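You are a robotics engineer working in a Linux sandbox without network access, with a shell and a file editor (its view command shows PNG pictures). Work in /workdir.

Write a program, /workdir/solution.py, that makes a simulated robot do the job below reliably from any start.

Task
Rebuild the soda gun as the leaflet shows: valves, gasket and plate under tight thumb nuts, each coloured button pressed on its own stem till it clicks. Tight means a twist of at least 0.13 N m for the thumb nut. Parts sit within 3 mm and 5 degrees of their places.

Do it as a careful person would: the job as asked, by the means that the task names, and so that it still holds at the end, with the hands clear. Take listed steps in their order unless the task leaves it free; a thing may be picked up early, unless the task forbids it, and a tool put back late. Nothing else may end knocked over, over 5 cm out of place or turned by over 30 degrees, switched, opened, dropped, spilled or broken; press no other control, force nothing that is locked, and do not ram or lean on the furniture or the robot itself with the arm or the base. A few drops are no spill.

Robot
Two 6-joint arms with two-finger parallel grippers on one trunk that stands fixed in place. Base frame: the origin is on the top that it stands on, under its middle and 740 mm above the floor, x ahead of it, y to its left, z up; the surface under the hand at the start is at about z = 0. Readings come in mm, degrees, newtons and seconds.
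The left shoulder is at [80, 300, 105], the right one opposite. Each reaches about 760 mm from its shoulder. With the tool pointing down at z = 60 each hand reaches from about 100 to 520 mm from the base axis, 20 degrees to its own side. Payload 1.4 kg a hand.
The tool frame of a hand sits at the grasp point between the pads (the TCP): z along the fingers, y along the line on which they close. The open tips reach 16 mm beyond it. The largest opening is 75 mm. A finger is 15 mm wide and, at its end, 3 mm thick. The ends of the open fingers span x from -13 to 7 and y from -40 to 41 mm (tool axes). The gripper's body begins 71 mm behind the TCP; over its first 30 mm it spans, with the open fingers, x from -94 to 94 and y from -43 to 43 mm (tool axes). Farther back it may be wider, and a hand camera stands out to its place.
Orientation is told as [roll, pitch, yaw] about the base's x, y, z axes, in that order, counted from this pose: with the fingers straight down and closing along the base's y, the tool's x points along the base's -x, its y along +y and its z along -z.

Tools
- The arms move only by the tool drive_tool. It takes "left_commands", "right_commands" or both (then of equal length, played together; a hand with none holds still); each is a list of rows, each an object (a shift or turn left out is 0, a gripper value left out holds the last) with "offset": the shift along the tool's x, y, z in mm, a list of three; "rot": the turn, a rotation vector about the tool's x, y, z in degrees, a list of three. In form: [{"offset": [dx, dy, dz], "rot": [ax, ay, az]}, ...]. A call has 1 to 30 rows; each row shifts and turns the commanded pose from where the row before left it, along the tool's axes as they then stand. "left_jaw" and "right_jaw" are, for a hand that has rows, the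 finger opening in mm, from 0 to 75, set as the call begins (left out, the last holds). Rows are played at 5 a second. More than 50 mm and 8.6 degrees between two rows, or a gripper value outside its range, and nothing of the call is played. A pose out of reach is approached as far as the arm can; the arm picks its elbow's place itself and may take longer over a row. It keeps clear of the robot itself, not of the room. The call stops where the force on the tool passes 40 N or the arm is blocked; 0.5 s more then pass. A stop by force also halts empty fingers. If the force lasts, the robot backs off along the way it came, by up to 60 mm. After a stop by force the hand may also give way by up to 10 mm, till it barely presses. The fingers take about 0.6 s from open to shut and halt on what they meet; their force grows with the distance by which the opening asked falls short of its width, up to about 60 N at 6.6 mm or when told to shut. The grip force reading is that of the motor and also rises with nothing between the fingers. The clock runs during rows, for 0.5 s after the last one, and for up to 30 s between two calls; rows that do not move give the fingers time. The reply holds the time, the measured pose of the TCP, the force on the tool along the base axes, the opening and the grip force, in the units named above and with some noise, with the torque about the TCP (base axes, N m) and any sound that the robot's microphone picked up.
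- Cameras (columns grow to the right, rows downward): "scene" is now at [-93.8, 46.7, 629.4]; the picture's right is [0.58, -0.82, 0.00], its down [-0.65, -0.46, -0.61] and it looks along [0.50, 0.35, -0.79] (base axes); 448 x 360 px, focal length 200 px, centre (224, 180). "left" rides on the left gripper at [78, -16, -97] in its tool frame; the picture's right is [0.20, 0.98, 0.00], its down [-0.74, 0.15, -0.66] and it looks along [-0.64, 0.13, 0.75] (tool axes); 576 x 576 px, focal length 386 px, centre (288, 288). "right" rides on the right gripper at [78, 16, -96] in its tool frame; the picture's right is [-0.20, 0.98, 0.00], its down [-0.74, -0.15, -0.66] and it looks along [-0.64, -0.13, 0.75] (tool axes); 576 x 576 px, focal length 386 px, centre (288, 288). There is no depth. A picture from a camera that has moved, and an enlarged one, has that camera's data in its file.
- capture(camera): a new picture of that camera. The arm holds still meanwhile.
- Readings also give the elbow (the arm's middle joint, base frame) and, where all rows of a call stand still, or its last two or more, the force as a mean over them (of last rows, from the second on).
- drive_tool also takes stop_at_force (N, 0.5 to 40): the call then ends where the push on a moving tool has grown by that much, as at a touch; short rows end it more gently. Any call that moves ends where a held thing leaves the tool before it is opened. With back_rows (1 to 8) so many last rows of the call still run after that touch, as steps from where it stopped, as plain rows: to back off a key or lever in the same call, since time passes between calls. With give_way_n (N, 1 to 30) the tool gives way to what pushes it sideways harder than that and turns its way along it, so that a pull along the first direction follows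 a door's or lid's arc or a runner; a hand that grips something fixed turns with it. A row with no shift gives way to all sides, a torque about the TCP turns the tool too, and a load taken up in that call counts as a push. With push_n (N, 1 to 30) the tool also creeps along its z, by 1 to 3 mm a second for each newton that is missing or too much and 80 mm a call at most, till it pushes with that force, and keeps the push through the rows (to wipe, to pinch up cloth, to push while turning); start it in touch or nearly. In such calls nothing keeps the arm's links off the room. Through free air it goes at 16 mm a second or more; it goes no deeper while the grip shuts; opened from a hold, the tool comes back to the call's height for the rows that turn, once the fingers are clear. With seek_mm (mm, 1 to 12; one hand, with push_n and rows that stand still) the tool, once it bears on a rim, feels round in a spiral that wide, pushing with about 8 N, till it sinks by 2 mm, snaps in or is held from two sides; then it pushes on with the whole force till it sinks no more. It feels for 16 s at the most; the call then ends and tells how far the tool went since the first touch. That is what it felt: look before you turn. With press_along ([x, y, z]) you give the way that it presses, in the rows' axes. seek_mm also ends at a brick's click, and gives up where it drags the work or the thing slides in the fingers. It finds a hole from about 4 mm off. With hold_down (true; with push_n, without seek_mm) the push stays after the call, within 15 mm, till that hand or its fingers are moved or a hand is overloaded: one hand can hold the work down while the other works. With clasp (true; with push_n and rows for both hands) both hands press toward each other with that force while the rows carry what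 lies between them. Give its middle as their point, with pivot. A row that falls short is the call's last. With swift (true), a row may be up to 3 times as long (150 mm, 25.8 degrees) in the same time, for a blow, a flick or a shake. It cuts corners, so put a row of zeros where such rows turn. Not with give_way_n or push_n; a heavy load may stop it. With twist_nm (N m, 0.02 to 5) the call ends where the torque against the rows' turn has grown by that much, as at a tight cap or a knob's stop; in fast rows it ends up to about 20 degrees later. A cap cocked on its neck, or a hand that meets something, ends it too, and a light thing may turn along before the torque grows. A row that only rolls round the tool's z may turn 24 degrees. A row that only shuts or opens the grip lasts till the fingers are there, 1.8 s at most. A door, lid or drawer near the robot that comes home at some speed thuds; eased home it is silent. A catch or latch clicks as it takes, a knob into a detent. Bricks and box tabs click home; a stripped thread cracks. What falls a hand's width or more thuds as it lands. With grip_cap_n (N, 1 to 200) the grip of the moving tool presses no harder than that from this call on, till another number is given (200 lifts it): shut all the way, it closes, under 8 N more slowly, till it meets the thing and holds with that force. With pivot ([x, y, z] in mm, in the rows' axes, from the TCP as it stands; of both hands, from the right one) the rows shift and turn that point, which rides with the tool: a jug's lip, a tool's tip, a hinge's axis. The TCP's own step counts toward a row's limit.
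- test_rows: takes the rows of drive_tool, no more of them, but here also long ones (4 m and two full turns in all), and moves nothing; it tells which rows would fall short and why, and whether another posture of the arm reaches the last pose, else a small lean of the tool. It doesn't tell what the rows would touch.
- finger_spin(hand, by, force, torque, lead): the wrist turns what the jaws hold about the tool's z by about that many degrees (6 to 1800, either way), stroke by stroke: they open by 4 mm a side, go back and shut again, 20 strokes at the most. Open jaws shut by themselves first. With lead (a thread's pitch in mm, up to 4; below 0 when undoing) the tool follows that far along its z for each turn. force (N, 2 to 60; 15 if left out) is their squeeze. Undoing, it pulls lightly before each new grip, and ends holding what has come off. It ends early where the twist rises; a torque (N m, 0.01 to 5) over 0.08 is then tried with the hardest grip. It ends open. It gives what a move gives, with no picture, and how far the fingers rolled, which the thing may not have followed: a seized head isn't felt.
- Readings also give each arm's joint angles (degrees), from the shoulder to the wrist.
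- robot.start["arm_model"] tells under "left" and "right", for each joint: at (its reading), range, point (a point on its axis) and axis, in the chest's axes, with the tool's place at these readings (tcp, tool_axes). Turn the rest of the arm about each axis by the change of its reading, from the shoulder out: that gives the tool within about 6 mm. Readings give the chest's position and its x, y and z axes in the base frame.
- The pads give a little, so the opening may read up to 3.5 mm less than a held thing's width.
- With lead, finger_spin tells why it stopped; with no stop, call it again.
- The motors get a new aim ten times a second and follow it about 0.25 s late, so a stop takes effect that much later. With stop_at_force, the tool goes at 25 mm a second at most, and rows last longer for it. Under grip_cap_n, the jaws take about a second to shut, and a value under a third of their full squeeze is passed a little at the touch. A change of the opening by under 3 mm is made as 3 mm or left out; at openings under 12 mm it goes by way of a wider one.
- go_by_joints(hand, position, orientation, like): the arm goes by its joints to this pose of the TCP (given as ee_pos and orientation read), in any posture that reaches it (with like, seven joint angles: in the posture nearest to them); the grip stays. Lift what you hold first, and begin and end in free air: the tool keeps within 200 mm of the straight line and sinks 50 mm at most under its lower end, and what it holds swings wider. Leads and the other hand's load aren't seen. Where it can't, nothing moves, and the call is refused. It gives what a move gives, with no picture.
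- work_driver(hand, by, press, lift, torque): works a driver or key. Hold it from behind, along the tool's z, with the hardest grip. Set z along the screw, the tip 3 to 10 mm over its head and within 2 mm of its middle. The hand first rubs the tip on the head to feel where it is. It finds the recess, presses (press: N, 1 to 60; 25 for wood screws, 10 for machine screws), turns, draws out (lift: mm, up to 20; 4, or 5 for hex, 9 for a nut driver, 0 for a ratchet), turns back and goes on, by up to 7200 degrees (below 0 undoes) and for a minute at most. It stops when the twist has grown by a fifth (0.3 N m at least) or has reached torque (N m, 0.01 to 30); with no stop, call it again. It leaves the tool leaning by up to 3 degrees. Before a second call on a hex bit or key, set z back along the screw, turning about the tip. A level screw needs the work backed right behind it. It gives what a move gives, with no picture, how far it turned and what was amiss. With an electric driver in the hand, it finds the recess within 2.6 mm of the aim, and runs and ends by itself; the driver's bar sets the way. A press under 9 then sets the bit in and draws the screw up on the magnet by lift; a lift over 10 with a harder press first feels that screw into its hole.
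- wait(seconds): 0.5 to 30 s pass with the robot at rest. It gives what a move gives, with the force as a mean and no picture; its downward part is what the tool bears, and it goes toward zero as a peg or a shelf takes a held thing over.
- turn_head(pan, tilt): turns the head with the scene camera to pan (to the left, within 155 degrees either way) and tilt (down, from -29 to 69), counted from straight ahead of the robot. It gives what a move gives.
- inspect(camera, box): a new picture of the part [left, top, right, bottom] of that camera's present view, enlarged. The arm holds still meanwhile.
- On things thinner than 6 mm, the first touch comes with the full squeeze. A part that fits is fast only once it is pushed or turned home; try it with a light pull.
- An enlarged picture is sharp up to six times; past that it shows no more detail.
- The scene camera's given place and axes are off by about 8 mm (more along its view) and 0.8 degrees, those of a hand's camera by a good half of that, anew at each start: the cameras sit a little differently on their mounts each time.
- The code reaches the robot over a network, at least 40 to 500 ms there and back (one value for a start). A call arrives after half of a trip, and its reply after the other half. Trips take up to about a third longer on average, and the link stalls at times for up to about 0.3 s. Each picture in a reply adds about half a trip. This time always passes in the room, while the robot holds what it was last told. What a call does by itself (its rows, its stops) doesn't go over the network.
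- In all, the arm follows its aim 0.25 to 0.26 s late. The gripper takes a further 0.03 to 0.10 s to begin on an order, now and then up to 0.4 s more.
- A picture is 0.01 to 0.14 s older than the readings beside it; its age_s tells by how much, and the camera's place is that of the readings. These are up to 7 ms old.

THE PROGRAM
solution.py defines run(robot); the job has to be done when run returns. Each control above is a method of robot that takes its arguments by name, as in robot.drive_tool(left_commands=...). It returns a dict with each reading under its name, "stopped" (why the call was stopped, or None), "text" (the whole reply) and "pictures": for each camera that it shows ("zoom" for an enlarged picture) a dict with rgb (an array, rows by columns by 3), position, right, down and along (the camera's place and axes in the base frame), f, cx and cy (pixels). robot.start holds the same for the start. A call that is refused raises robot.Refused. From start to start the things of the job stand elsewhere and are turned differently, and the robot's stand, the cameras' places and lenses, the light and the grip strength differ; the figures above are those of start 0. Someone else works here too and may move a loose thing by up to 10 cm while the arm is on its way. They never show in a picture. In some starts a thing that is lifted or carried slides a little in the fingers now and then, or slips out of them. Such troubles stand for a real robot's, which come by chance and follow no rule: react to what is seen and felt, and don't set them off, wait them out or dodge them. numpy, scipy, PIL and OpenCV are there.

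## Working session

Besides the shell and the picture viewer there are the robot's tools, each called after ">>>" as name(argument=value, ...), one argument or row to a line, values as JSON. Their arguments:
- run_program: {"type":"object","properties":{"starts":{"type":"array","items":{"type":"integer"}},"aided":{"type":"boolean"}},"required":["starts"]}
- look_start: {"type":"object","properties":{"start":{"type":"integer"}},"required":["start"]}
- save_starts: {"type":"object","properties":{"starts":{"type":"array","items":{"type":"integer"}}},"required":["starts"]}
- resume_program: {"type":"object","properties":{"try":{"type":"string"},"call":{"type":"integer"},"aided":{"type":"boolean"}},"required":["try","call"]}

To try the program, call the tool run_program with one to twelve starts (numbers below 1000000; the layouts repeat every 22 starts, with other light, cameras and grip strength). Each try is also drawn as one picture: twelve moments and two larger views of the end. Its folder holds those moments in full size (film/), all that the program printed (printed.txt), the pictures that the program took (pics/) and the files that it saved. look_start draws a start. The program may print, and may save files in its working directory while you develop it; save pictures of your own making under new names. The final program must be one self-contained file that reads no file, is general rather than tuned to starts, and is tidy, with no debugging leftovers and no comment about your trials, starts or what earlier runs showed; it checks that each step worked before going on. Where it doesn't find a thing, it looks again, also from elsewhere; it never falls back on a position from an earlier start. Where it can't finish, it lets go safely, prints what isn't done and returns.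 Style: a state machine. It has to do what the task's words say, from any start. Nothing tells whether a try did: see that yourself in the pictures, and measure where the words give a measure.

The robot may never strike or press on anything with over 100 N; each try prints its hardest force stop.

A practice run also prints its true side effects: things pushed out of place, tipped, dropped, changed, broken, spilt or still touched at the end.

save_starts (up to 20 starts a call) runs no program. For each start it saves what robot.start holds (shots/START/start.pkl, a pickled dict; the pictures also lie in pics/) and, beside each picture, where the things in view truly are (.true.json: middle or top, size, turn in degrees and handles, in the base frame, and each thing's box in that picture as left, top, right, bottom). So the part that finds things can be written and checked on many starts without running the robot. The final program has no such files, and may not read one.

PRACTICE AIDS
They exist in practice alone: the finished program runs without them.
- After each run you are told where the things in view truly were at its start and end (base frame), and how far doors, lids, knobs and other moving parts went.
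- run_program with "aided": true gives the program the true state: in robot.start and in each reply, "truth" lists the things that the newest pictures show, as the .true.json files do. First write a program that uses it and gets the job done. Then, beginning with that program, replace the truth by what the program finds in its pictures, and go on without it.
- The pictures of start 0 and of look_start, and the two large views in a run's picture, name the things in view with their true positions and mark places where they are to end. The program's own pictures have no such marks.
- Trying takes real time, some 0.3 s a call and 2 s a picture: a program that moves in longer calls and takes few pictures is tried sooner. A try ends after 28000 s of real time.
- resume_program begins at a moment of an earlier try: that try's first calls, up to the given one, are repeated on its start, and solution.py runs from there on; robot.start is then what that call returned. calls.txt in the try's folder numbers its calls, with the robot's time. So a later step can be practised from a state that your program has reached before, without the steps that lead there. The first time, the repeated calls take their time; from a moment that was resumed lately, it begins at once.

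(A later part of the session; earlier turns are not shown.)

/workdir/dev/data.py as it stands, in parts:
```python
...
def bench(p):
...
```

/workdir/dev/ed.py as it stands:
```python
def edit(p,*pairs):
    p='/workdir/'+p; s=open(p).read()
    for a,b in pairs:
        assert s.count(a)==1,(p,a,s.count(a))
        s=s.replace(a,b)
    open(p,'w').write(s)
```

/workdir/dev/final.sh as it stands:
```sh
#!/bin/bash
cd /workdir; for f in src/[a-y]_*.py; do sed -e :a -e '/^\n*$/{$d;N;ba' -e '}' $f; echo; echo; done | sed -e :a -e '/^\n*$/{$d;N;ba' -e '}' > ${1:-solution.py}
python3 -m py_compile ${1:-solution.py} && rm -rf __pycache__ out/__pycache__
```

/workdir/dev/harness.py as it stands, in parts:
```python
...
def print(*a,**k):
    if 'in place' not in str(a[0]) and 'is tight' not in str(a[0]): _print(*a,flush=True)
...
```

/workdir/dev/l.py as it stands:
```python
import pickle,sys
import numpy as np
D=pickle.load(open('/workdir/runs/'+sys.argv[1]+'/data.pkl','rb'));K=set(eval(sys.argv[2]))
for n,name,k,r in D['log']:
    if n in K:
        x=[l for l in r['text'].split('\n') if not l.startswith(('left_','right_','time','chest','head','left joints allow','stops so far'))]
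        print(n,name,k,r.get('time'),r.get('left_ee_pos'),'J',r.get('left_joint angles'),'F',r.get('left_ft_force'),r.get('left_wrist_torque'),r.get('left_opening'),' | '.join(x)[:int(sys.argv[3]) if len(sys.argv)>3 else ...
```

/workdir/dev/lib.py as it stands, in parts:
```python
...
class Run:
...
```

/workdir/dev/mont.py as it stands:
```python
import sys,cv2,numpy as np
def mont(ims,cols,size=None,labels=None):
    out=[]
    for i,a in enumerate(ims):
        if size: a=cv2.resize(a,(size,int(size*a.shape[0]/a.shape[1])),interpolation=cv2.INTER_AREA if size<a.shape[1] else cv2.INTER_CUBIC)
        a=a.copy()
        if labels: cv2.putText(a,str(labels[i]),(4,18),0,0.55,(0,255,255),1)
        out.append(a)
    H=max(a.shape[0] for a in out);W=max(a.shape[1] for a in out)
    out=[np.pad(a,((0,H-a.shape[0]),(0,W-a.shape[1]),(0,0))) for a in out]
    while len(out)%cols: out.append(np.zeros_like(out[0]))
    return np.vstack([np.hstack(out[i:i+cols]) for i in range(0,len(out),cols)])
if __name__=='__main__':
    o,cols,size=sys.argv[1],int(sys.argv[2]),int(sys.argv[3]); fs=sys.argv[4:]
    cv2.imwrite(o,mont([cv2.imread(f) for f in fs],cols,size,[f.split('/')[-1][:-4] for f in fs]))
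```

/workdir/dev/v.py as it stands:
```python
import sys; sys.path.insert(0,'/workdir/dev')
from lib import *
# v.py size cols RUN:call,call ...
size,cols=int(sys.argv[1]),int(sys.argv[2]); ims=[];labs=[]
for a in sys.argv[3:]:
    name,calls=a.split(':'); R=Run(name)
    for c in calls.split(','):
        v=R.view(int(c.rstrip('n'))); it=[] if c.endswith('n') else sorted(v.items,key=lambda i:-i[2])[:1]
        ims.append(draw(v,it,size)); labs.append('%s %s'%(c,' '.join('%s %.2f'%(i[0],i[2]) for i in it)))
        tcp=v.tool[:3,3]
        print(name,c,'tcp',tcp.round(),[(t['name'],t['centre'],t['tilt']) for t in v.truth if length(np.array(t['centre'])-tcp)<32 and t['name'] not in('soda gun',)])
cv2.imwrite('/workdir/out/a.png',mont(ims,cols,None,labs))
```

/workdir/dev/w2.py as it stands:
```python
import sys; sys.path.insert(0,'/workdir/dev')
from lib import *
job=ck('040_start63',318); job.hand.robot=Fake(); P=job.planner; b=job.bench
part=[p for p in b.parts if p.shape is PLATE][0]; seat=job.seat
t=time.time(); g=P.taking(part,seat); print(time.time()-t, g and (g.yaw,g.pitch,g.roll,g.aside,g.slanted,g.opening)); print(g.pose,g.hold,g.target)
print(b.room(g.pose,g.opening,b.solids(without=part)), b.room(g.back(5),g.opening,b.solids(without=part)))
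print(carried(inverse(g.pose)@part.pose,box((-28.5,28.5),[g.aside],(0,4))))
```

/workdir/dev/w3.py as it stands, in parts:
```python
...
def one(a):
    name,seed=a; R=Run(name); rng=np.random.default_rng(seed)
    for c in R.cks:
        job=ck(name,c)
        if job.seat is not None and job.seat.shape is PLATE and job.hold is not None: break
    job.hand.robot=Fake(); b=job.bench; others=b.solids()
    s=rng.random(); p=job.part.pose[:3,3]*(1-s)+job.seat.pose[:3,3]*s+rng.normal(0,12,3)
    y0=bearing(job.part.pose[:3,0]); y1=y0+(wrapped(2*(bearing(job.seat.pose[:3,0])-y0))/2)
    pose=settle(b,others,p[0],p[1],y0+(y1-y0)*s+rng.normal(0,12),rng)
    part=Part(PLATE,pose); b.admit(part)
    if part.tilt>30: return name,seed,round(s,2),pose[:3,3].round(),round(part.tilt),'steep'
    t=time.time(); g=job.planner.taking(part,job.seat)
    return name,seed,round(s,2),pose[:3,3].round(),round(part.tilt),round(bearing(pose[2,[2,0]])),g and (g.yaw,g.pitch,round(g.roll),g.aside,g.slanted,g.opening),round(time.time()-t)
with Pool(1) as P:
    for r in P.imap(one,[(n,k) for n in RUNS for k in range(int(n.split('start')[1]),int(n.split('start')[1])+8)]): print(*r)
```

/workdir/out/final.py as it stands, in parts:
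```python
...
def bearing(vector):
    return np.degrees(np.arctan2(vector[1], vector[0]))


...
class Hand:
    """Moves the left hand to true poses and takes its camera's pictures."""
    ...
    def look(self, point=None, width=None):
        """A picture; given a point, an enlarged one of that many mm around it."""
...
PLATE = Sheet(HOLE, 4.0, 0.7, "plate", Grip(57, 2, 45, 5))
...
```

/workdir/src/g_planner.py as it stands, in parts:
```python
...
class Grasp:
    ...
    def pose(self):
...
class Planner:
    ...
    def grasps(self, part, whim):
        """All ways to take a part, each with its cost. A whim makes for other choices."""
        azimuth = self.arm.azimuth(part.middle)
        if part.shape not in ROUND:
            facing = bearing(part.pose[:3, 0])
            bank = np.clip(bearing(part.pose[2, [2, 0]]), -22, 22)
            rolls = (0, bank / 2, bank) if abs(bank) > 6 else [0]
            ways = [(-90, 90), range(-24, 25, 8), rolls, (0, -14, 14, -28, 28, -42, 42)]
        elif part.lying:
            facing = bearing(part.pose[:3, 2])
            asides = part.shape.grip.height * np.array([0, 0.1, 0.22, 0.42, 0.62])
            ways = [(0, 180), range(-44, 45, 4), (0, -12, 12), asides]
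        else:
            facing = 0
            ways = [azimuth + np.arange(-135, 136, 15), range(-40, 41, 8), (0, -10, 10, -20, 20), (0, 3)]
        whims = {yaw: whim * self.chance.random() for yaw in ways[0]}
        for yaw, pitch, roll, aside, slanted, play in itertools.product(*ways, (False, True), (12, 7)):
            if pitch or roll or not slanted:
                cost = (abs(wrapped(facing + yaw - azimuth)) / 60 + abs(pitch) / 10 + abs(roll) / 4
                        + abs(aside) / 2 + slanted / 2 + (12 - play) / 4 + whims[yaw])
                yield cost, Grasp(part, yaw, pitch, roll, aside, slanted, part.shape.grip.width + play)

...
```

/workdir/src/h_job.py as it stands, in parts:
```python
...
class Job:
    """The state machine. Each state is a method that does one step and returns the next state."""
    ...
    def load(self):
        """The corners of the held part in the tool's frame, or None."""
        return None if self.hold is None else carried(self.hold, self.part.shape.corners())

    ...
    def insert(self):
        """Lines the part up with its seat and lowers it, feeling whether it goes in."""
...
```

```bash
cd /workdir && grep -l "slipped out" runs/*/trace.txt runs/*/printed.txt 2>/dev/null | sort -u; for f in $(grep -l "slipped out" runs/*/trace.txt); do echo "== $f"; grep -A4 "slipped out" $f | sed 's/.*\(confirm@[0-9]* [0-9.]* \[[^]]*\]\).*\(TAKE:[0-9]*.\{0,90\}\).*slipped.*/SLIP \1 \2/' | cut -c1-260; done
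```

```text
runs/030_start11/printed.txt
runs/030_start11/trace.txt
runs/030_start19/printed.txt
runs/030_start19/trace.txt
runs/032_start31/printed.txt
runs/032_start31/trace.txt
runs/033_start83/printed.txt
runs/033_start83/trace.txt
runs/040_start102/printed.txt
runs/040_start102/trace.txt
runs/040_start63/printed.txt
runs/040_start63/trace.txt
runs/040_start80/printed.txt
runs/040_start80/trace.txt
== runs/030_start11/trace.txt
SLIP confirm@306 1.40 [459.  89.  14.] TAKE:306 [!314 stopped in row 7 (left hand): the held thing left the tool; the commanded pose is n
  RECOVER:314
  CHOOSE:317
  SEARCH:317 [ident@320 [458.  90.  14.] 1.00->1.42 plate t0]
  CHOOSE:320 APPROACH:320 [grasp y-66 p0 r0 a0 o69] AIM:322 [confirm@324 1.40 [458.  90.  14.] [0.3 0.4 0.7] t0] TAKE:324 CARRY:332 GAUGE:334 [gauge@335 1.31 [ 0.  -0.2  0.3] lean -0.0->0.1] INSERT:335 [rim@335 1.31 [ 0.6 -0.1  0. ]] [down [ 0.1 -0.8  0.1] od 
== runs/030_start19/trace.txt
SLIP confirm@300 1.41 [421.  88.  14.] TAKE:300 [!309 stopped in row 7 (left hand): the held thing left the tool; the commanded pose is n
  RECOVER:309
  CHOOSE:312
  SEARCH:312 [ident@315 [425.  89.  14.] 1.00->1.42 plate t1]
  CHOOSE:315 APPROACH:315 [grasp y-55 p0 r0 a0 o69] AIM:317 [confirm@319 1.41 [426.  88.  14.] [ 0.1 -0.6  0.6] t1] TAKE:319 CARRY:327 GAUGE:329 [gauge@330 1.33 [ 0.5 -0.3 -0.2] lean 0.1->0.3] INSERT:330 [rim@330 1.33 [ 0.7 -0.2 -0.4]] [down [0.5 0.3 1.7] od 1
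== runs/032_start31/trace.txt
SLIP confirm@385 1.03 [270. 133.  10.] TAKE:385 CARRY:392 [!394 stopped in row 5 (left hand): the held thing left the tool; the commanded
  RECOVER:394
  CHOOSE:394 APPROACH:394 [grasp y-30 p0 r0 a0 o32] AIM:396 [confirm@398 0.98 [138.  41.  10.] [ 1.2 -1.2 -0. ] t0] TAKE:398 CARRY:402 GAUGE:404 [gauge@405 1.00 [-0.5 -0.3 -0.2] lean -0.0->0.3] INSERT:405 [rim@406 1.02 [ 1.2 -0.2  0.1]] [settle@407 [0.8 0.  0.
  CHOOSE:509 SEARCH:509 [ident@512 [244.  91.  10.] 0.92->0.99 thumb nut t180 0.99]
  CHOOSE:512 APPROACH:512 [grasp y0 p-40 r0 a0 o32] AIM:514 [confirm@516 0.88 [244.  92.  10.] [-0.4  0.8 -0.2] t180] TAKE:516 CARRY:521 PUT_ASIDE:521 [down [-209.7  272.7  -61.3] od 10 F[0.7, 0.7, 5.1]] SEARCH:530 [ident@533 [143. 471.  10.] 0.76->1.04 thumb 
== runs/033_start83/trace.txt
SLIP confirm@397 1.41 [418. 330.  14.] TAKE:397 [!403 stopped in row 7 (left hand): the held thing left the tool; the commanded pose is n
  RECOVER:403
  CHOOSE:406 SEARCH:406 [ident@409 [413. 331.  13.] 1.00->1.41 gasket t1 1.41]
  CHOOSE:409 APPROACH:409 [grasp y85 p0 r0 a0 o69] AIM:411 [confirm@413 1.41 [413. 331.  13.] [ 0.4  0.3 -0.2] t0] TAKE:413 CARRY:418 GAUGE:421 [gauge@422 1.35 [-0.1 -0.2 -0.1] lean -0.4->-0.6] INSERT:422 [rim@422 1.35 [ 0.7 -0.4 -0.2]] [down [ 1.2 -0.2  3.2] 
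  CHOOSE:432 APPROACH:432 [grasp y-61 p0 r0 a0 o69] AIM:434 [confirm@436 1.41 [417. 134.  14.] [ 0.6 -0.1  0.2] t1] TAKE:436 CARRY:447 GAUGE:449 [gauge@450 1.34 [-0.7 -0.3 -0.3] lean -0.4->-0.2] INSERT:450 [rim@450 1.34 [ 0.7 -0.4 -0.2]] [down [0.6 0.  2.6] od
== runs/040_start102/trace.txt
SLIP confirm@313 1.39 [488.  82.  14.] TAKE:313 [!322 stopped in row 6 (left hand): the held thing left the tool; the commanded pose is n
  RECOVER:322
  CHOOSE:325 SEARCH:325 [ident@328 [485.  84.  14.] 1.00->1.42 plate t1 1.42]
  CHOOSE:328 APPROACH:328 [grasp y115 p0 r0 a0 o69] AIM:330 [confirm@332 1.38 [486.  83.  14.] [ 0.3 -0.9  0.9] t0] TAKE:332 CARRY:337 GAUGE:340 [gauge@341 1.32 [-0.5 -0.3  0. ] lean 0.2->0.2] INSERT:341 [rim@341 1.32 [ 0.4  0.1 -0.1]] [down [0.7 1.5 1.9] od 1
  CHOOSE:349 APPROACH:349 [grasp y-15 p0 r0 a0 o32] AIM:352 [confirm@354 1.02 [242. 194.  10.] [ 0.4 -0.7  0.1] t0] TAKE:354 CARRY:358 GAUGE:360 [gauge@361 1.02 [-0.4 -0.2 -0.3] lean -0.0->0.1] INSERT:361 [rim@362 0.92 [ 0.5 -0.2  0. ]] [down [ 0.8  0.1 -0.4] 
== runs/040_start63/trace.txt
SLIP confirm@302 1.40 [426.  87.  14.] TAKE:302 CARRY:310 [!312 stopped in row 12 (left hand): the held thing left the tool; the commande
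  RECOVER:312
  CHOOSE:312 SEARCH:312 [ident@315 [309. 281.  70.] 1.08->0.83 -] [ident@318 [392. 224.  15.] 1.00->1.41 plate t19 1.41]
  CHOOSE:318 APPROACH:318 [grasp NONE] AIM:320 [confirm@322 1.40 [392. 225.  15.] [ 0.2  0.4 -0.1] t19] ** there is no way to take the plate
  RECOVER:322
== runs/040_start80/trace.txt
SLIP confirm@406 1.38 [488.  81.  14.] TAKE:406 CARRY:414 [!417 stopped in row 6 (left hand): the held thing left the tool; the commanded
  RECOVER:417
  CHOOSE:417 SEARCH:417 [ident@429 [361. 249.  87.] 1.00->1.41 plate t5 1.41]
  CHOOSE:429 APPROACH:429 [grasp y-46 p-8 r0 a0 o69] AIM:431 [confirm@433 1.39 [360. 248.  87.] [-0.6 -0.7 -0.1] t5] TAKE:433 CARRY:438 GAUGE:440 [gauge@441 1.20 [ 0.2 -0.3  0.2] lean 8.0->7.9] INSERT:441 [rim@441 1.20 [-0.   0.1 -0.2]] [down [1.3 0.3 2.2] od 
  CHOOSE:454 APPROACH:454 [grasp y-15 p0 r0 a0 o32] AIM:457 [ident@459 [211. 244.  10.] 0.98->0.64 -] [ident@460 [212. 244.  10.] 1.00->0.43 -] [ident@461 [212. 244.  10.] 0.97->0.40 -] [confirm@462 0.03 NONE at [241.4 195.1  10. ]] ** the thumb nut is not whe
```

```bash
cd /workdir/dev && export OMP_NUM_THREADS=1 && PYTHONPATH=. python3 - <<'E'
from ed import edit
edit('src/g_planner.py',("ways = [(-90, 90), range(-24, 25, 8), rolls,","ways = [(-90, 90), range(-40, 41, 8), rolls,"))
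edit('dev/w3.py',("if part.tilt>30: return name,seed,round(s,2),pose[:3,3].round(),round(part.tilt),'steep'","if part.tilt<=30: return ()"),("print(*r)","r and print(*r)"))
E
timeout 570 python3 w3.py 040_start63 040_start80 040_start102 040_start67 040_start68 040_start72
```

```text
040_start63 63 0.56 [389. 176.  38.] 33 -32 (-90, -24, -11, 0, False, 69) 3
040_start63 67 0.41 [378. 166.  48.] 39 -38 (-90, -32, -11, 0, False, 69) 3
040_start63 69 0.58 [362. 232.  49.] 38 -37 None 5
040_start80 80 0.74 [389. 219.  69.] 49 -48 None 6
040_start80 81 0.43 [442. 158.  34.] 37 -37 (-90, -24, -22, 0, False, 69) 5
040_start80 84 0.73 [390. 197.  67.] 36 -36 None 3
040_start80 86 0.62 [406. 211.  50.] 57 -57 None 8
040_start80 87 0.57 [414. 200.  42.] 51 -51 None 5
040_start102 103 0.31 [431. 152.  36.] 37 -37 (-90, -32, -22, 0, False, 69) 4
040_start102 104 0.84 [387. 239.  71.] 53 -53 None 4
040_start102 105 0.64 [421. 232.  40.] 41 -40 None 7
040_start102 107 0.65 [382. 209.  76.] 30 -30 None 4
040_start102 108 0.86 [379. 274.  80.] 50 -50 None 6
040_start67 68 0.48 [427. 180.  42.] 32 -31 (-90, -8, -22, 0, False, 64) 4
040_start67 69 0.58 [410. 223.  51.] 36 -35 None 5
040_start67 72 0.84 [377. 252.  82.] 47 -46 None 4
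040_start68 68 0.48 [431. 190.  45.] 37 -36 (-90, -32, -22, -14, False, 69) 10
040_start68 69 0.58 [413. 232.  45.] 55 -55 None 11
040_start68 72 0.84 [379. 256.  80.] 51 -50 None 6
040_start72 72 0.84 [379. 256.  80.] 55 -54 None 5
040_start72 76 0.81 [405. 255.  52.] 49 -48 None 6
040_start72 77 0.79 [380. 271.  79.] 53 -53 None 4
```

```bash
cd /workdir && export OMP_NUM_THREADS=1 && dev/final.sh out/final.py; python3 dev/lint.py; cat dev/build.sh; echo "040_start63 318" > dev/resume.txt; dev/build.sh; wc -l solution.py; sed -n 316,321p runs/040_start63/calls.txt | cut -c1-200
```

```text
2188 lines; >100: 70 >110: 1 max 111
#!/bin/bash
cd /workdir; for f in src/[a-y]_*.py; do sed -e :a -e '/^\n*$/{$d;N;ba' -e '}' $f; echo; echo; done > solution.py
cat dev/harness.py "$@" >> solution.py; python3 -m py_compile solution.py && rm -rf __pycache__
2287 solution.py
316 516.8 s drive_tool
317 517.0 s capture
318 517.5 s inspect
319 519.4 s test_rows
320 524.0 s drive_tool
321 524.2 s capture
```

>>> resume_program(
  try="040_start63",
  call=318,
  aided=true,
)

```text
start 63: the program crashed; ended at 518 s after 0 calls; force stops 0; side effects: none; picture: runs/041_start63/film.png
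truly, at the start (base frame, mm): valve spool middle [159.0, 561.0, 19.0], turned 85.0 degrees; valve spool middle [203.0, 563.0, 19.0], turned -118.0 degrees; valve spool middle [291.0, 605.0, 19.0], turned 148.0 degrees; valve spool middle [288.0, 575.0, 19.0], turned 54.0 degrees; valve spool middle [340.0, 564.0, 19.0], turned -90.0 degrees; gun gasket middle [432.0, 342.0, 13.0], turned -90.0 degrees; button plate middle [428.0, 88.0, 14.0], turned -88.0 degrees; snuffer lid middle [425.0, -245.0, 35.0], turned -90.0 degrees; bar torch middle [348.0, -389.0, 54.0], turned -30.0 degrees; serving slate middle [310.0, -225.0, 9.0], turned -90.0 degrees; smoker leaflet middle [579.0, -225.0, 133.0], turned -90.0 degrees; valve holder middle [320.0, 495.0, 9.0], turned -90.0 degrees; smoke top middle [425.0, -105.0, 18.0], turned -90.0 degrees; brass chimney middle [205.0, -255.0, 14.0], turned -90.0 degrees; rim seal middle [205.0, -155.0, 6.0], turned -90.0 degrees; ice block middle [330.0, -45.0, 22.0], turned -78.0 degrees
truly, at the end (base frame, mm): valve spool middle [325.0, 238.0, 65.0], turned 3.0 degrees; valve spool middle [295.0, 238.0, 65.0], turned 167.0 degrees; valve spool middle [325.0, 266.0, 65.0], turned -77.0 degrees; valve spool middle [325.0, 294.0, 65.0], turned 95.0 degrees; valve spool middle [295.0, 266.0, 65.0], turned -4.0 degrees; valve spool middle [295.0, 294.0, 65.0], turned -134.0 degrees; gun gasket middle [310.0, 280.0, 67.0], turned 90.0 degrees; button plate middle [393.0, 224.0, 15.0], turned -107.0 degrees; snuffer lid middle [425.0, -245.0, 35.0], turned -90.0 degrees; bar torch middle [348.0, -389.0, 54.0], turned -30.0 degrees; serving slate middle [310.0, -225.0, 9.0], turned -90.0 degrees; gasket rest middle [432.0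, 342.0, 6.0], turned -90.0 degrees; smoker leaflet middle [579.0, -225.0, 133.0], turned -90.0 degrees; smoke top middle [425.0, -105.0, 18.0], turned -90.0 degrees; plate rest middle [430.0, 87.0, 6.0], turned -89.0 degrees; brass chimney middle [205.0, -255.0, 14.0], turned -90.0 degrees
Traceback (most recent call last):
  File "solution.py", line 2285, in run
    if 'arm_model' in robot.start: job=Job(Spy(robot)); return drive(job,job.survey)
                                       ~~~^^^^^^^^^^^^
  File "solution.py", line 1882, in __init__
    self.hand = Hand(robot)
                ~~~~^^^^^^^
  File "solution.py", line 305, in __init__
    self.arm = Arm(robot.start)
               ~~~^^^^^^^^^^^^^
  File "solution.py", line 185, in __init__
    self.given_mount = inverse(read_pose(start)) @ camera_pose(start["pictures"]["left"])
                                                               ~~~~~~~~~~~~~~~~~^^^^^^^^
KeyError: 'left'
```

```bash
cd /workdir && sed -i "s/if 'arm_model' in robot.start: job=Job/if robot.start.get('time')==0 and 'scene' in robot.start['pictures']: job=Job/" dev/harness.py && python3 - <<'E'
import pickle
s=pickle.load(open('/workdir/runs/040_start63/data.pkl','rb'))['start']; print(s.get('time'))
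import glob
f=glob.glob('/workdir/shots/*/start.pkl')[0]; s=pickle.load(open(f,'rb')); print(s['time'],list(s['pictures']))
E
dev/build.sh
```

```text
0.0
0.0 ['scene', 'right', 'left']
```

>>> resume_program(
  try="040_start63",
  call=318,
  aided=true,
)

```text
start 63: the program ran to its end; ended at 843 s after 180 calls; force stops 0; side effects: none; picture: runs/042_start63/film.png
truly, at the start (base frame, mm): valve spool middle [159.0, 561.0, 19.0], turned 85.0 degrees; valve spool middle [203.0, 563.0, 19.0], turned -118.0 degrees; valve spool middle [291.0, 605.0, 19.0], turned 148.0 degrees; valve spool middle [288.0, 575.0, 19.0], turned 54.0 degrees; valve spool middle [340.0, 564.0, 19.0], turned -90.0 degrees; gun gasket middle [432.0, 342.0, 13.0], turned -90.0 degrees; button plate middle [428.0, 88.0, 14.0], turned -88.0 degrees; snuffer lid middle [425.0, -245.0, 35.0], turned -90.0 degrees; bar torch middle [348.0, -389.0, 54.0], turned -30.0 degrees; serving slate middle [310.0, -225.0, 9.0], turned -90.0 degrees; smoker leaflet middle [579.0, -225.0, 133.0], turned -90.0 degrees; valve holder middle [320.0, 495.0, 9.0], turned -90.0 degrees; smoke top middle [425.0, -105.0, 18.0], turned -90.0 degrees; brass chimney middle [205.0, -255.0, 14.0], turned -90.0 degrees; rim seal middle [205.0, -155.0, 6.0], turned -90.0 degrees; ice block middle [330.0, -45.0, 22.0], turned -78.0 degrees
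truly, at the end (base frame, mm): gun gasket middle [310.0, 280.0, 67.0], turned 90.0 degrees; button plate middle [392.0, 221.0, 29.0], turned -108.0 degrees; snuffer lid middle [425.0, -245.0, 35.0], turned -90.0 degrees; bar torch middle [348.0, -389.0, 54.0], turned -30.0 degrees; serving slate middle [310.0, -225.0, 9.0], turned -90.0 degrees; smoker leaflet middle [579.0, -225.0, 133.0], turned -90.0 degrees; smoke top middle [425.0, -105.0, 18.0], turned -90.0 degrees; brass chimney middle [205.0, -255.0, 14.0], turned -90.0 degrees; gasket rest middle [440.0, 341.0, 6.0], turned -84.0 degrees; valve holder middle [320.0, 495.0, 9.0], turned -90.0 degrees; rim seal middle [205.0, -155.0, 6.0], turned -90.0 degrees; ice block middle [330.0, -45.0, 22.0], turned -78.0 degrees; ice dish middle [330.0, -45.0, 5.0], turned -90.0 degrees; plate rest middle [430.0, 87.0, 6.0], turned -89.0 degrees; rocks glass middle [220.0, -45.0, 42.0], turned -90.0 degrees; soda gun leaflet middle [579.0, 269.0, 133.0], turned -89.0 degrees
Setback: the jaws have not caught the part.
Setback: the jaws have not caught the part.
Setback: the plate is not where it was.
Setback: the plate is not where it was.
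Setback: the plate is not where it was.
Setback: the plate is not where it was.
Setback: the plate is not where it was.
Setback: the plate is not where it was.
Setback: the plate is not where it was.
Setback: the plate is not where it was.
Setback: the plate is not where it was.
Setback: the plate is not where it was.
Setback: the plate is not where it was.
Not done: plate, thumb nut, thumb nut, white button, yellow button, green button, brown button, purple button, orange button, blue button, red button.
calls 498 real 618 cpu 26
```

```bash
cd /workdir && export OMP_NUM_THREADS=1; head -14 runs/042_start63/trace.txt | cut -c1-420; python3 dev/l.py 042_start63 "list(range(319,360))" 200 | grep -v "test_rows\|capture\|inspect" | cut -c1-260; python3 - <<'E'
import sys; sys.path.insert(0,'/workdir/dev')
from lib import *
R=Run('042_start63'); print(R.calls[:30])
for v in R.D['views'][:12]: print(v['call'],[(t['name'],t['centre'],t['tilt']) for t in v['truth'] if 'plate' in t['name'] or 'gasket rest' in t['name']])
E
```

```text
  CHOOSE:318 APPROACH:318 [grasp y86 p24 r18 a0 o69] AIM:321 [confirm@323 1.31 [392. 225.  14.] [ 0.2  0.9 -0.5] t19] TAKE:323 ** the jaws have not caught the part
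  RECOVER:329
  CHOOSE:332 APPROACH:332 [grasp y86 p16 r18 a0 o64] AIM:334 [confirm@336 1.30 [393. 222.  12.] [ 0.3 -3.2 -2.4] t18] TAKE:336 [!339 stopped in row 1 (left hand): the held thing left the tool; the commanded pose is now the measured one] ** the jaws have not caught the part
  RECOVER:339
  CHOOSE:342 APPROACH:342 [grasp y85 p24 r17 a0 o69] AIM:344 [confirm@346 0.08 NONE at [392.7 222.   11.9]] ** the plate is not where it was
  RECOVER:346
  CHOOSE:347 SEARCH:347 [ident@355 [309. 281.  70.] 1.19->0.92 -] [ident@362 [309. 281.  70.] 1.14->0.91 -] [ident@369 [309. 281.  70.] 0.88->0.76 -] [ident@372 [309. 281.  70.] 0.96->0.84 -] [ident@375 [309. 281.  70.] 1.23->0.98 -] [ident@384 [297. 451.  83.] 1.00->1.24 plate t7 1.24]
  CHOOSE:384 APPROACH:384 [grasp y-35 p0 r0 a0 o69] AIM:386 [confirm@388 0.08 NONE at [298.1 452.   82. ]] ** the plate is not where it was
  RECOVER:388
  CHOOSE:389 SEARCH:389 [ident@394 [309. 281.  70.] 0.86->1.00 -] [ident@400 [287. 477.  76.] 1.00->1.00 plate t10 1.00]
  CHOOSE:400 APPROACH:400 [grasp y-42 p0 r0 a0 o69] AIM:402 [confirm@404 0.10 NONE at [287.2 476.3  77.1]] ** the plate is not where it was
  RECOVER:404
  CHOOSE:405 SEARCH:405 [ident@410 [294. 504.  75.] 1.00->0.74 -] [ident@411 [294. 504.  75.] 1.00->0.79 plate t14 0.79]
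  CHOOSE:411 APPROACH:411 [grasp y-37 p0 r0 a0 o69] AIM:413 [confirm@415 0.00 NONE at [294.8 503.9  74.7]] ** the plate is not where it was
320 drive_tool {'left_commands': 30, 'left_jaw': 69} 528.6 [393.2, 227.2, 107.8] J [-3.2, 22.8, 0.0, 86.9, 77.7, 71.6, 67.8] F [-4.9, -0.2, -0.5] [0.05, -0.04, 0.05] 68.9 
321 drive_tool {'left_commands': 3, 'left_jaw': 69} 529.9 [392.7, 228.2, 61.7] J [-3.4, 24.6, 0.0, 94.9, 67.9, 71.6, 67.7] F [-3.2, -0.2, -0.4] [0.06, 0.01, -0.02] 68.9 
324 drive_tool {'left_commands': 5} 532.6 [392.8, 229.0, 23.6] J [-3.6, 28.3, 0.0, 98.8, 61.4, 71.4, 67.7] F [-0.4, 0.5, 1.7] [0.02, 0.0, 0.03] 68.9 
325 drive_tool {'left_commands': 2} 533.8 [392.2, 230.0, 21.6] J [-3.8, 28.3, 0.0, 99.5, 60.8, 71.2, 67.7] F [0.5, 0.2, 0.9] [-0.02, 0.03, 0.0] 68.9 
326 drive_tool {'left_commands': 2} 534.9 [391.7, 230.0, 22.1] J [-3.8, 28.2, 0.0, 99.5, 60.9, 71.2, 67.7] F [-0.4, 0.1, -0.3] [0.05, -0.04, 0.0] 68.9 
327 drive_tool {'left_commands': 3} 536.2 [394.6, 230.2, 19.8] J [-3.8, 28.3, 0.0, 99.7, 59.7, 71.2, 67.6] F [0.3, 0.4, 1.2] [0.01, 0.01, 0.01] 68.9 
328 drive_tool {'left_commands': 2} 537.5 [392.2, 229.5, 14.1] J [-3.8, 28.8, 0.0, 100.4, 59.1, 71.1, 67.5] F [-2.3, 0.5, 1.5] [0.02, -0.02, -0.01] 68.6 
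329 drive_tool {'left_commands': 9, 'left_jaw': 0, 'grip_cap_n': 45} 540.4 [389.4, 228.6, 18.0] J [-3.7, 28.4, 0.0, 100.3, 60.2, 71.0, 67.7] F [0.6, 0.6, 3.2] [0.18, 0.03, -0.04] 3.9 
330 drive_tool {'left_commands': 3} 541.8 [389.0, 228.7, 18.4] J [-3.8, 28.4, 0.0, 100.3, 60.3, 71.0, 67.7] F [-1.1, -1.0, 1.2] [0.03, 0.04, 0.0] 3.9 
331 drive_tool {'left_commands': 3, 'left_jaw': 65} 543.5 [392.0, 229.1, 17.4] J [-3.8, 28.8, 0.0, 99.9, 60.0, 71.0, 67.5] F [-0.7, 0.3, 0.3] [-0.01, -0.01, 0.0] 65.5 
332 drive_tool {'left_commands': 7} 545.6 [392.0, 228.8, 55.5] J [-3.7, 25.7, 0.0, 95.1, 67.6, 71.2, 67.6] F [0.8, 0.2, -0.4] [-0.02, 0.01, -0.05] 65.5 
334 drive_tool {'left_commands': 9, 'left_jaw': 64} 552.2 [393.9, 226.4, 61.7] J [-0.3, 21.8, 0.0, 96.2, 65.8, 78.0, 71.7] F [1.0, 0.3, 1.4] [-0.01, 0.01, -0.02] 65.5 
337 drive_tool {'left_commands': 5} 555.0 [392.6, 224.1, 26.6] J [0.0, 25.4, 0.0, 99.6, 60.4, 77.8, 71.3] F [-0.6, 0.3, 0.7] [0.0, 0.01, 0.02] 65.5 
338 drive_tool {'left_commands': 4} 556.6 [392.6, 225.1, 15.1] J [-0.2, 26.7, 0.0, 100.6, 58.5, 77.8, 70.8] F [-3.0, -0.6, 2.1] [0.03, -0.05, 0.05] 65.5 
339 drive_tool {'left_commands': 9, 'left_jaw': 0, 'grip_cap_n': 45} 559.4 [392.0, 223.4, 14.9] J [-0.1, 26.8, 0.0, 100.6, 58.6, 77.3, 70.5] F [1.2, 0.4, -0.6] [0.03, 0.01, 0.04] 3.6 stopped in row 1 (left hand): the held thing left the tool; the commanded pos
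340 drive_tool {'left_commands': 3} 560.7 [392.0, 223.4, 14.9] J [-0.1, 26.9, 0.0, 100.6, 58.6, 77.3, 70.5] F [-0.3, 0.4, -0.3] [-0.01, 0.03, -0.03] 3.6 
341 drive_tool {'left_commands': 3, 'left_jaw': 65} 562.4 [391.4, 224.7, 15.7] J [-0.1, 26.7, 0.0, 100.5, 59.0, 77.7, 70.6] F [0.8, 1.2, -0.1] [0.01, 0.07, -0.03] 65.0 
342 drive_tool {'left_commands': 7} 564.6 [393.0, 224.6, 56.4] J [-0.1, 23.9, 0.0, 94.8, 67.2, 77.7, 70.6] F [-0.3, 0.6, -1.0] [0.05, -0.01, 0.01] 65.0 
344 drive_tool {'left_commands': 9, 'left_jaw': 69} 571.2 [393.5, 227.6, 60.2] J [-3.5, 26.3, 0.0, 93.4, 69.2, 70.7, 66.1] F [3.0, -0.2, 0.3] [-0.01, 0.09, 0.01] 68.9 
347 drive_tool {'left_commands': 18} 576.6 [251.1, 300.1, 151.4] J [1.2, -7.4, 0.0, 105.6, 82.3, 91.7, 1.4] F [1.5, -0.7, 2.0] [-0.02, 0.06, 0.06] 68.9 
348 drive_tool {'left_commands': 9, 'left_jaw': 4} 579.2 [391.7, 220.7, 137.9] J [14.1, 25.7, 0.0, 70.0, 84.1, 91.6, 0.7] F [-1.1, 0.5, -1.0] [0.01, -0.04, -0.04] 5.9 
350 drive_tool {'left_commands': 17, 'left_jaw': 4} 583.8 [396.3, 220.7, 137.4] J [21.2, 17.8, 0.0, 81.4, 80.9, 91.7, -77.3] F [1.0, -1.1, 0.4] [0.01, -0.04, 0.0] 5.9 
352 drive_tool {'left_commands': 30, 'left_jaw': 4} 591.1 [384.8, 217.4, 135.4] J [8.1, 17.4, 0.0, 81.9, 81.0, 91.7, 68.1] F [-4.7, 0.6, -1.5] [0.03, 0.0, -0.05] 5.9 
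353 drive_tool {'left_commands': 3, 'left_jaw': 4} 592.4 [393.6, 219.9, 136.3] J [7.1, 17.4, 0.0, 81.6, 81.0, 91.6, 77.9] F [-1.1, 0.2, -1.1] [0.0, -0.02, 0.0] 5.9 
356 drive_tool {'left_commands': 30, 'left_jaw': 4} 600.1 [415.3, 208.5, 139.7] J [21.5, 24.5, 0.0, 71.7, 83.5, 91.6, -67.9] F [-5.9, 2.3, -3.1] [0.01, -0.02, 0.04] 5.9 
357 drive_tool {'left_commands': 2, 'left_jaw': 4} 601.3 [419.5, 204.2, 139.4] J [22.2, 24.9, 0.0, 71.2, 83.7, 91.8, -72.9] F [-1.6, 0.5, -0.9] [-0.01, -0.03, -0.01] 5.9 
359 drive_tool {'left_commands': 30, 'left_jaw': 4} 608.5 [418.5, 239.2, 133.7] J [3.8, 23.2, 0.0, 74.3, 82.6, 91.8, 73.4] F [-4.5, 0.9, -3.0] [-0.04, 0.01, -0.07] 5.9 
[322, 323, 335, 336, 345, 346, 349, 351, 354, 355, 358, 361, 362, 364, 366, 368, 369, 371, 372, 374, 375, 377, 379, 381, 383, 384, 387, 388, 391, 393]
322 [('button plate', [393.0, 224.0, 15.0], 19), ('gasket rest', [432.0, 342.0, 6.0], 0), ('plate rest', [430.0, 87.0, 6.0], 0)]
323 [('button plate', [393.0, 224.0, 15.0], 19), ('gasket rest', [432.0, 342.0, 6.0], 0), ('plate rest', [430.0, 87.0, 6.0], 0)]
335 [('button plate', [393.0, 222.0, 12.0], 18), ('gasket rest', [440.0, 341.0, 6.0], 0), ('plate rest', [430.0, 87.0, 6.0], 0)]
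336 [('button plate', [393.0, 222.0, 12.0], 18), ('gasket rest', [440.0, 341.0, 6.0], 0), ('plate rest', [430.0, 87.0, 6.0], 0)]
345 [('button plate', [392.0, 221.0, 29.0], 90), ('gasket rest', [440.0, 341.0, 6.0], 0), ('plate rest', [430.0, 87.0, 6.0], 0)]
346 [('button plate', [392.0, 221.0, 29.0], 90), ('gasket rest', [440.0, 341.0, 6.0], 0), ('plate rest', [430.0, 87.0, 6.0], 0)]
349 [('button plate', [392.0, 221.0, 29.0], 90), ('gasket rest', [440.0, 341.0, 6.0], 0), ('plate rest', [430.0, 87.0, 6.0], 0)]
351 [('button plate', [392.0, 221.0, 29.0], 90), ('gasket rest', [440.0, 341.0, 6.0], 0), ('plate rest', [430.0, 87.0, 6.0], 0)]
354 [('button plate', [392.0, 221.0, 29.0], 90)]
355 [('button plate', [392.0, 221.0, 29.0], 90)]
358 [('button plate', [392.0, 221.0, 29.0], 90)]
361 [('button plate', [392.0, 221.0, 29.0], 90)]
```

```bash
cd /workdir/dev && export OMP_NUM_THREADS=1 && PYTHONPATH=. python3 - <<'E'
from ed import edit
edit('src/g_planner.py',('''            bank = np.clip(bearing(part.pose[2, [2, 0]]), -22, 22)
            rolls = (0, bank / 2, bank) if abs(bank) > 6 else [0]
''','''            bank = bearing(part.pose[2, [2, 0]])
            rolls = (0, np.clip(bank, -9, 9)) if abs(bank) > 6 else [0]
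'''))
E
python3 w2.py
cat > x20.py <<'E'
_grip=Hand.grip
def _g(self,width,force):
    if width>50: self.look()
    try: _grip(self,width,force)
    finally:
        if width>50: self.look()
Hand.grip=_g
_choose=Job.choose
def choose(self):
    if self.setbacks>=3 or [s for s in self.bench.seats if s.shape is PLATE][0].done: return None
    return _choose(self)
Job.choose=choose
E
cd ..; dev/build.sh dev/x20.py
```

```text
4.20706582069397 (90, 40, np.float64(9.0), 0, False, 64)
[[ -0.34  -0.94  -0.05 395.07]
 [ -0.73   0.29  -0.62 234.03]
 [  0.6   -0.17  -0.78  22.74]
 [  0.     0.     0.     1.  ]] [[ 0.   -0.77  0.64 -0.82]
 [-1.    0.   -0.    0.  ]
 [-0.   -0.64 -0.77 17.31]
 [ 0.    0.    0.    1.  ]] [[  0.94   0.29  -0.18 393.64]
 [ -0.29   0.96   0.01 224.1 ]
 [  0.17   0.04   0.98   8.59]
 [  0.     0.     0.     1.  ]]
-4.898239690130917 0.10176030986908291
[[ -0.82  29.03  17.31]
 [  1.72  29.66  14.28]
 [  4.91 -27.27  10.48]
 [  7.45 -26.64   7.45]]
```

>>> resume_program(
  try="040_start63",
  call=318,
  aided=true,
)

```text
start 63: the program ran to its end; ended at 607 s after 56 calls; force stops 0; side effects: none; picture: runs/043_start63/film.png
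truly, at the start (base frame, mm): valve spool middle [159.0, 561.0, 19.0], turned 85.0 degrees; valve spool middle [203.0, 563.0, 19.0], turned -118.0 degrees; valve spool middle [291.0, 605.0, 19.0], turned 148.0 degrees; valve spool middle [288.0, 575.0, 19.0], turned 54.0 degrees; valve spool middle [340.0, 564.0, 19.0], turned -90.0 degrees; gun gasket middle [432.0, 342.0, 13.0], turned -90.0 degrees; button plate middle [428.0, 88.0, 14.0], turned -88.0 degrees; snuffer lid middle [425.0, -245.0, 35.0], turned -90.0 degrees; bar torch middle [348.0, -389.0, 54.0], turned -30.0 degrees; serving slate middle [310.0, -225.0, 9.0], turned -90.0 degrees; smoker leaflet middle [579.0, -225.0, 133.0], turned -90.0 degrees; valve holder middle [320.0, 495.0, 9.0], turned -90.0 degrees; smoke top middle [425.0, -105.0, 18.0], turned -90.0 degrees; brass chimney middle [205.0, -255.0, 14.0], turned -90.0 degrees; rim seal middle [205.0, -155.0, 6.0], turned -90.0 degrees; ice block middle [330.0, -45.0, 22.0], turned -78.0 degrees
truly, at the end (base frame, mm): valve spool middle [325.0, 238.0, 65.0], turned 3.0 degrees; valve spool middle [295.0, 238.0, 65.0], turned 167.0 degrees; valve spool middle [325.0, 266.0, 65.0], turned -77.0 degrees; valve spool middle [325.0, 294.0, 65.0], turned 95.0 degrees; valve spool middle [295.0, 266.0, 65.0], turned -4.0 degrees; valve spool middle [295.0, 294.0, 65.0], turned -134.0 degrees; valve spool middle [325.0, 322.0, 65.0], turned 141.0 degrees; valve spool middle [295.0, 322.0, 65.0], turned 13.0 degrees; gun gasket middle [310.0, 281.0, 67.0], turned 90.0 degrees; button plate middle [309.0, 281.0, 71.0], turned -90.0 degrees; thumb nut middle [209.0, 176.0, 10.0], turned -170.0 degrees; thumb nut middle [210.0, 282.0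, 10.0], turned 3.0 degrees; brown button middle [388.0, 146.0, 7.0], turned 178.0 degrees; yellow button middle [263.0, 62.0, 7.0], turned -92.0 degrees; red button middle [260.0, 128.0, 7.0], turned -148.0 degrees; orange button middle [210.0, 217.0, 7.0], turned -78.0 degrees
calls 374 real 147 cpu 7
```

```bash
cd /workdir && export OMP_NUM_THREADS=1; cat runs/043_start63/trace.txt | cut -c1-520; python3 dev/l.py 043_start63 "list(range(319,360))" 200 | grep -v "test_rows\|capture\|inspect" | cut -c1-220; python3 - <<'E'
import sys; sys.path.insert(0,'/workdir/dev')
from lib import *
R=Run('043_start63'); print(R.calls[:30])
for v in R.D['views'][:12]: print(v['call'],[(t['name'],t['centre'],t['tilt']) for t in v['truth'] if 'plate' in t['name'] or 'gasket rest' in t['name'] or 'brown' in t['name']])
E
```

```text
  CHOOSE:318 APPROACH:318 [grasp y86 p40 r9 a0 o64] AIM:321 [ident@323 [367. 191.  18.] 0.77->0.40 -] [confirm@324 1.35 [393. 226.  14.] [ 0.5  1.5 -0.5] t18] TAKE:324 CARRY:331 PUT_ASIDE:332 [down [ 118.5 -193.6  -56.5] od 5 F[-0.2, 0.1, 0.6]] SEARCH:342 [ident@345 [425.  88.  14.] 1.00->1.41 plate t0 1.41]
  CHOOSE:345 APPROACH:345 [grasp y-58 p0 r0 a0 o69] AIM:347 [confirm@349 1.40 [426.  88.  14.] [1.1 0.6 0. ] t0] TAKE:349 CARRY:360 GAUGE:362 [gauge@363 1.35 [-0.5 -0.1 -0.2] lean -0.1->-0.0] INSERT:363 [rim@363 1.35 [ 0.8 -0.4 -0.2]] [down [0.5 0.4 0.3] od 12 F[-0.7, -0.9, 6.7]] CHECK:373 [seated@374 0.91 [-0.1  0.8  0. ] t0.1]
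  CHOOSE:374
320 drive_tool {'left_commands': 30, 'left_jaw': 64} 528.8 [392.5, 230.1, 66.9] J [-9.8, 27.4, 0.0, 97.6, 65.9, 54.8, 54.8] F [0.0, 0.4, 1.4] [0.03, 0.01, -0.02] 63.8 
321 drive_tool {'left_commands': 1, 'left_jaw': 64} 529.7 [392.4, 230.3, 67.1] J [-9.8, 27.4, 0.0, 97.6, 66.0, 54.8, 54.8] F [-0.2, -0.3, -0.2] [-0.01, 0.01, -0.02] 63.8 
325 drive_tool {'left_commands': 5} 532.8 [392.7, 233.6, 30.1] J [-10.4, 31.6, 0.0, 100.6, 60.1, 54.8, 54.9] F [0.0, -0.9, 1.1] [0.05, -0.01, 0.02] 63.8 
326 drive_tool {'left_commands': 4} 534.3 [390.7, 233.8, 21.3] J [-10.5, 32.3, 0.0, 101.8, 58.3, 54.8, 54.8] F [-1.1, 0.2, 0.4] [0.01, 0.0, -0.01] 63.8 
327 drive_tool {'left_commands': 2} 535.4 [391.6, 233.7, 19.9] J [-10.5, 32.5, 0.0, 102.0, 57.7, 54.6, 54.8] F [0.0, -0.5, 0.8] [0.15, 0.04, -0.01] 63.8 
329 drive_tool {'left_commands': 9, 'left_jaw': 0, 'grip_cap_n': 45} 538.5 [391.2, 233.7, 19.6] J [-10.6, 32.3, 0.0, 102.4, 57.3, 54.4, 54.7] F [-1.2, 0.2, 1.3] [0.23, 0.0, 0.06] 56.3 
331 drive_tool {'left_commands': 7} 541.0 [392.7, 233.7, 58.5] J [-10.4, 29.3, 0.0, 97.2, 66.2, 54.8, 54.8] F [-2.7, -0.6, -2.1] [0.01, -0.07, 0.0] 56.3 
334 drive_tool {'left_commands': 18} 546.0 [425.7, 96.3, 52.0] J [10.5, 24.5, 0.0, 106.7, 38.7, 53.3, 105.6] F [-0.2, 0.0, 0.5] [0.02, -0.01, -0.04] 56.3 
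335 drive_tool {'left_commands': 5} 547.8 [425.6, 94.2, 34.8] J [10.7, 26.0, 0.0, 109.4, 33.6, 52.7, 106.3] F [0.2, -0.9, -0.6] [0.04, 0.01, 0.01] 56.3 
336 drive_tool {'left_commands': 2} 548.9 [424.9, 93.9, 33.7] J [10.6, 26.4, 0.0, 109.4, 33.5, 52.1, 106.0] F [-0.8, 0.2, 0.8] [0.06, 0.02, 0.01] 56.3 
337 drive_tool {'left_commands': 2} 550.0 [424.0, 94.7, 31.3] J [10.5, 26.6, 0.0, 109.9, 33.0, 52.1, 106.0] F [0.7, 0.6, -1.9] [0.02, -0.01, 0.03] 56.3 
338 drive_tool {'left_commands': 2} 551.2 [425.1, 95.2, 32.4] J [10.5, 26.6, 0.0, 109.1, 34.0, 52.6, 105.9] F [-0.6, 0.0, -1.3] [-0.01, 0.02, 0.01] 56.3 
339 drive_tool {'left_commands': 8} 553.5 [427.2, 94.9, 25.3] J [10.5, 27.4, 0.0, 109.9, 31.6, 52.6, 105.9] F [-0.2, 0.1, 0.6] [0.01, 0.04, 0.02] 56.3 
340 drive_tool {'left_commands': 3} 554.9 [426.9, 95.3, 25.5] J [10.4, 27.4, 0.0, 109.9, 31.8, 52.6, 105.9] F [0.3, -0.4, -0.9] [0.01, -0.02, 0.02] 56.3 
341 drive_tool {'left_commands': 3, 'left_jaw': 65} 556.4 [426.5, 94.9, 26.8] J [10.4, 27.4, 0.0, 109.8, 32.0, 52.0, 105.9] F [-1.1, 0.1, -1.1] [0.06, -0.03, 0.07] 65.2 
342 drive_tool {'left_commands': 4} 558.0 [425.7, 95.0, 55.4] J [10.4, 24.2, 0.0, 107.1, 38.1, 52.0, 105.8] F [0.3, 0.1, -1.1] [0.05, 0.01, -0.01] 65.2 
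343 drive_tool {'left_commands': 26, 'left_jaw': 4} 564.0 [432.8, 86.3, 140.2] J [30.3, 41.0, 0.0, 44.2, 85.1, 91.1, 0.4] F [-6.9, 5.6, -4.7] [-0.06, -0.02, 0.07] 3.4 
347 drive_tool {'left_commands': 15, 'left_jaw': 69} 568.9 [427.1, 87.0, 77.7] J [35.5, 41.0, 0.0, 59.8, 78.2, 91.6, -52.8] F [-3.2, 2.9, -1.1] [0.04, -0.03, 0.0] 69.2 
350 drive_tool {'left_commands': 5} 571.5 [429.9, 83.6, 40.6] J [35.5, 42.8, 0.0, 65.1, 71.5, 91.2, -52.8] F [0.2, 0.9, 0.9] [-0.01, -0.01, -0.01] 69.2 
351 drive_tool {'left_commands': 2} 572.6 [429.0, 85.2, 35.4] J [35.4, 42.7, 0.0, 66.5, 70.5, 91.3, -52.9] F [6.0, -4.0, 1.2] [0.05, 0.03, 0.05] 69.2 
352 drive_tool {'left_commands': 2} 573.8 [428.2, 85.6, 35.8] J [35.4, 42.7, 0.0, 66.4, 70.7, 91.2, -52.9] F [1.2, -1.5, -1.1] [0.02, -0.03, -0.04] 69.2 
353 drive_tool {'left_commands': 2} 574.9 [429.4, 85.4, 39.8] J [35.4, 42.1, 0.0, 66.5, 70.6, 91.2, -52.7] F [2.0, -1.6, 0.1] [0.02, 0.0, -0.02] 69.2 
354 drive_tool {'left_commands': 4} 576.4 [428.6, 85.7, 30.8] J [35.3, 42.0, 0.0, 68.7, 68.3, 91.2, -52.7] F [1.2, -1.2, 0.2] [0.03, -0.03, -0.01] 69.2 
355 drive_tool {'left_commands': 2} 577.6 [428.9, 86.0, 31.8] J [35.3, 42.3, 0.0, 68.0, 69.0, 91.3, -52.8] F [-1.0, 1.3, -0.4] [-0.01, 0.0, 0.0] 69.2 
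356 drive_tool {'left_commands': 2} 578.7 [429.4, 85.6, 29.4] J [35.3, 42.9, 0.0, 67.6, 69.1, 91.3, -52.6] F [-1.2, 0.7, -0.8] [-0.01, 0.0, 0.0] 69.2 
358 drive_tool {'left_commands': 9, 'left_jaw': 0, 'grip_cap_n': 45} 582.2 [430.0, 85.3, 29.4] J [35.3, 43.0, 0.0, 67.4, 69.2, 91.3, -52.7] F [-1.9, 0.5, 0.4] [-0.03, -0.02, 0.01] 56.3 
[322, 323, 324, 328, 330, 344, 345, 348, 349, 357, 359, 363, 374]
322 [('button plate', [393.0, 224.0, 15.0], 19), ('gasket rest', [432.0, 342.0, 6.0], 0), ('plate rest', [430.0, 87.0, 6.0], 0)]
323 [('button plate', [393.0, 224.0, 15.0], 19), ('gasket rest', [432.0, 342.0, 6.0], 0), ('plate rest', [430.0, 87.0, 6.0], 0)]
324 [('button plate', [393.0, 224.0, 15.0], 19), ('gasket rest', [432.0, 342.0, 6.0], 0), ('plate rest', [430.0, 87.0, 6.0], 0)]
328 [('button plate', [393.0, 224.0, 15.0], 19), ('gasket rest', [432.0, 342.0, 6.0], 0), ('plate rest', [430.0, 87.0, 6.0], 0)]
330 [('button plate', [393.0, 224.0, 15.0], 19), ('gasket rest', [432.0, 342.0, 6.0], 0), ('plate rest', [430.0, 87.0, 6.0], 0)]
344 [('button plate', [427.0, 87.0, 14.0], 0), ('plate rest', [430.0, 87.0, 6.0], 0), ('gasket rest', [432.0, 342.0, 6.0], 0)]
345 [('button plate', [427.0, 87.0, 14.0], 0), ('plate rest', [430.0, 87.0, 6.0], 0), ('gasket rest', [432.0, 342.0, 6.0], 0)]
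348 [('button plate', [427.0, 87.0, 14.0], 0), ('brown button', [388.0, 146.0, 7.0], 0), ('plate rest', [430.0, 87.0, 6.0], 0), ('gasket rest', [432.0, 342.0, 6.0], 0)]
349 [('button plate', [427.0, 87.0, 14.0], 0), ('brown button', [388.0, 146.0, 7.0], 0), ('plate rest', [430.0, 87.0, 6.0], 0), ('gasket rest', [432.0, 342.0, 6.0], 0)]
357 [('button plate', [427.0, 87.0, 14.0], 0), ('brown button', [388.0, 146.0, 7.0], 0), ('plate rest', [430.0, 87.0, 6.0], 0), ('gasket rest', [432.0, 342.0, 6.0], 0)]
359 [('button plate', [428.0, 88.0, 14.0], 0), ('brown button', [388.0, 146.0, 7.0], 0), ('plate rest', [430.0, 87.0, 6.0], 0), ('gasket rest', [432.0, 342.0, 6.0], 0)]
363 [('button plate', [310.0, 279.0, 101.0], 0), ('brown button', [388.0, 146.0, 7.0], 0), ('gasket rest', [432.0, 342.0, 6.0], 0)]
```

```bash
cd /workdir && export OMP_NUM_THREADS=1; python3 - <<'E'
import sys; sys.path.insert(0,'/workdir/dev')
from lib import *
for n in ('040_start63','042_start63'):
    R=Run(n); last=None
    for v in R.D['views']:
        for t in v['truth']:
            if 'brown' in t['name']:
                if t['centre']!=last: print(n,v['call'],t['centre'])
                last=t['centre']; lc=v['call']
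    print('last seen',lc if last else None)
    print([v['call'] for v in R.D['views'] if any('brown' in t['name'] for t in v['truth'])])
E
python3 dev/v.py 500 3 043_start63:322n,328n,330n,344n,348n,374n
```

```text
040_start63 2 [360.0, 147.0, 7.0]
last seen 301
[2, 4, 5, 7, 8, 10, 11, 53, 62, 64, 69, 77, 298, 301]
042_start63 345 [392.0, 145.0, 7.0]
last seen 381
[345, 346, 349, 351, 354, 358, 377, 381]
043_start63 322n tcp [395. 233.  69.] []
043_start63 328n tcp [395. 236.  23.] [('button plate', [393.0, 224.0, 15.0], 19)]
043_start63 330n tcp [395. 236.  22.] [('button plate', [393.0, 224.0, 15.0], 19)]
043_start63 344n tcp [429.  89. 137.] []
043_start63 348n tcp [424.  90.  73.] []
043_start63 374n tcp [310. 282. 113.] []
```

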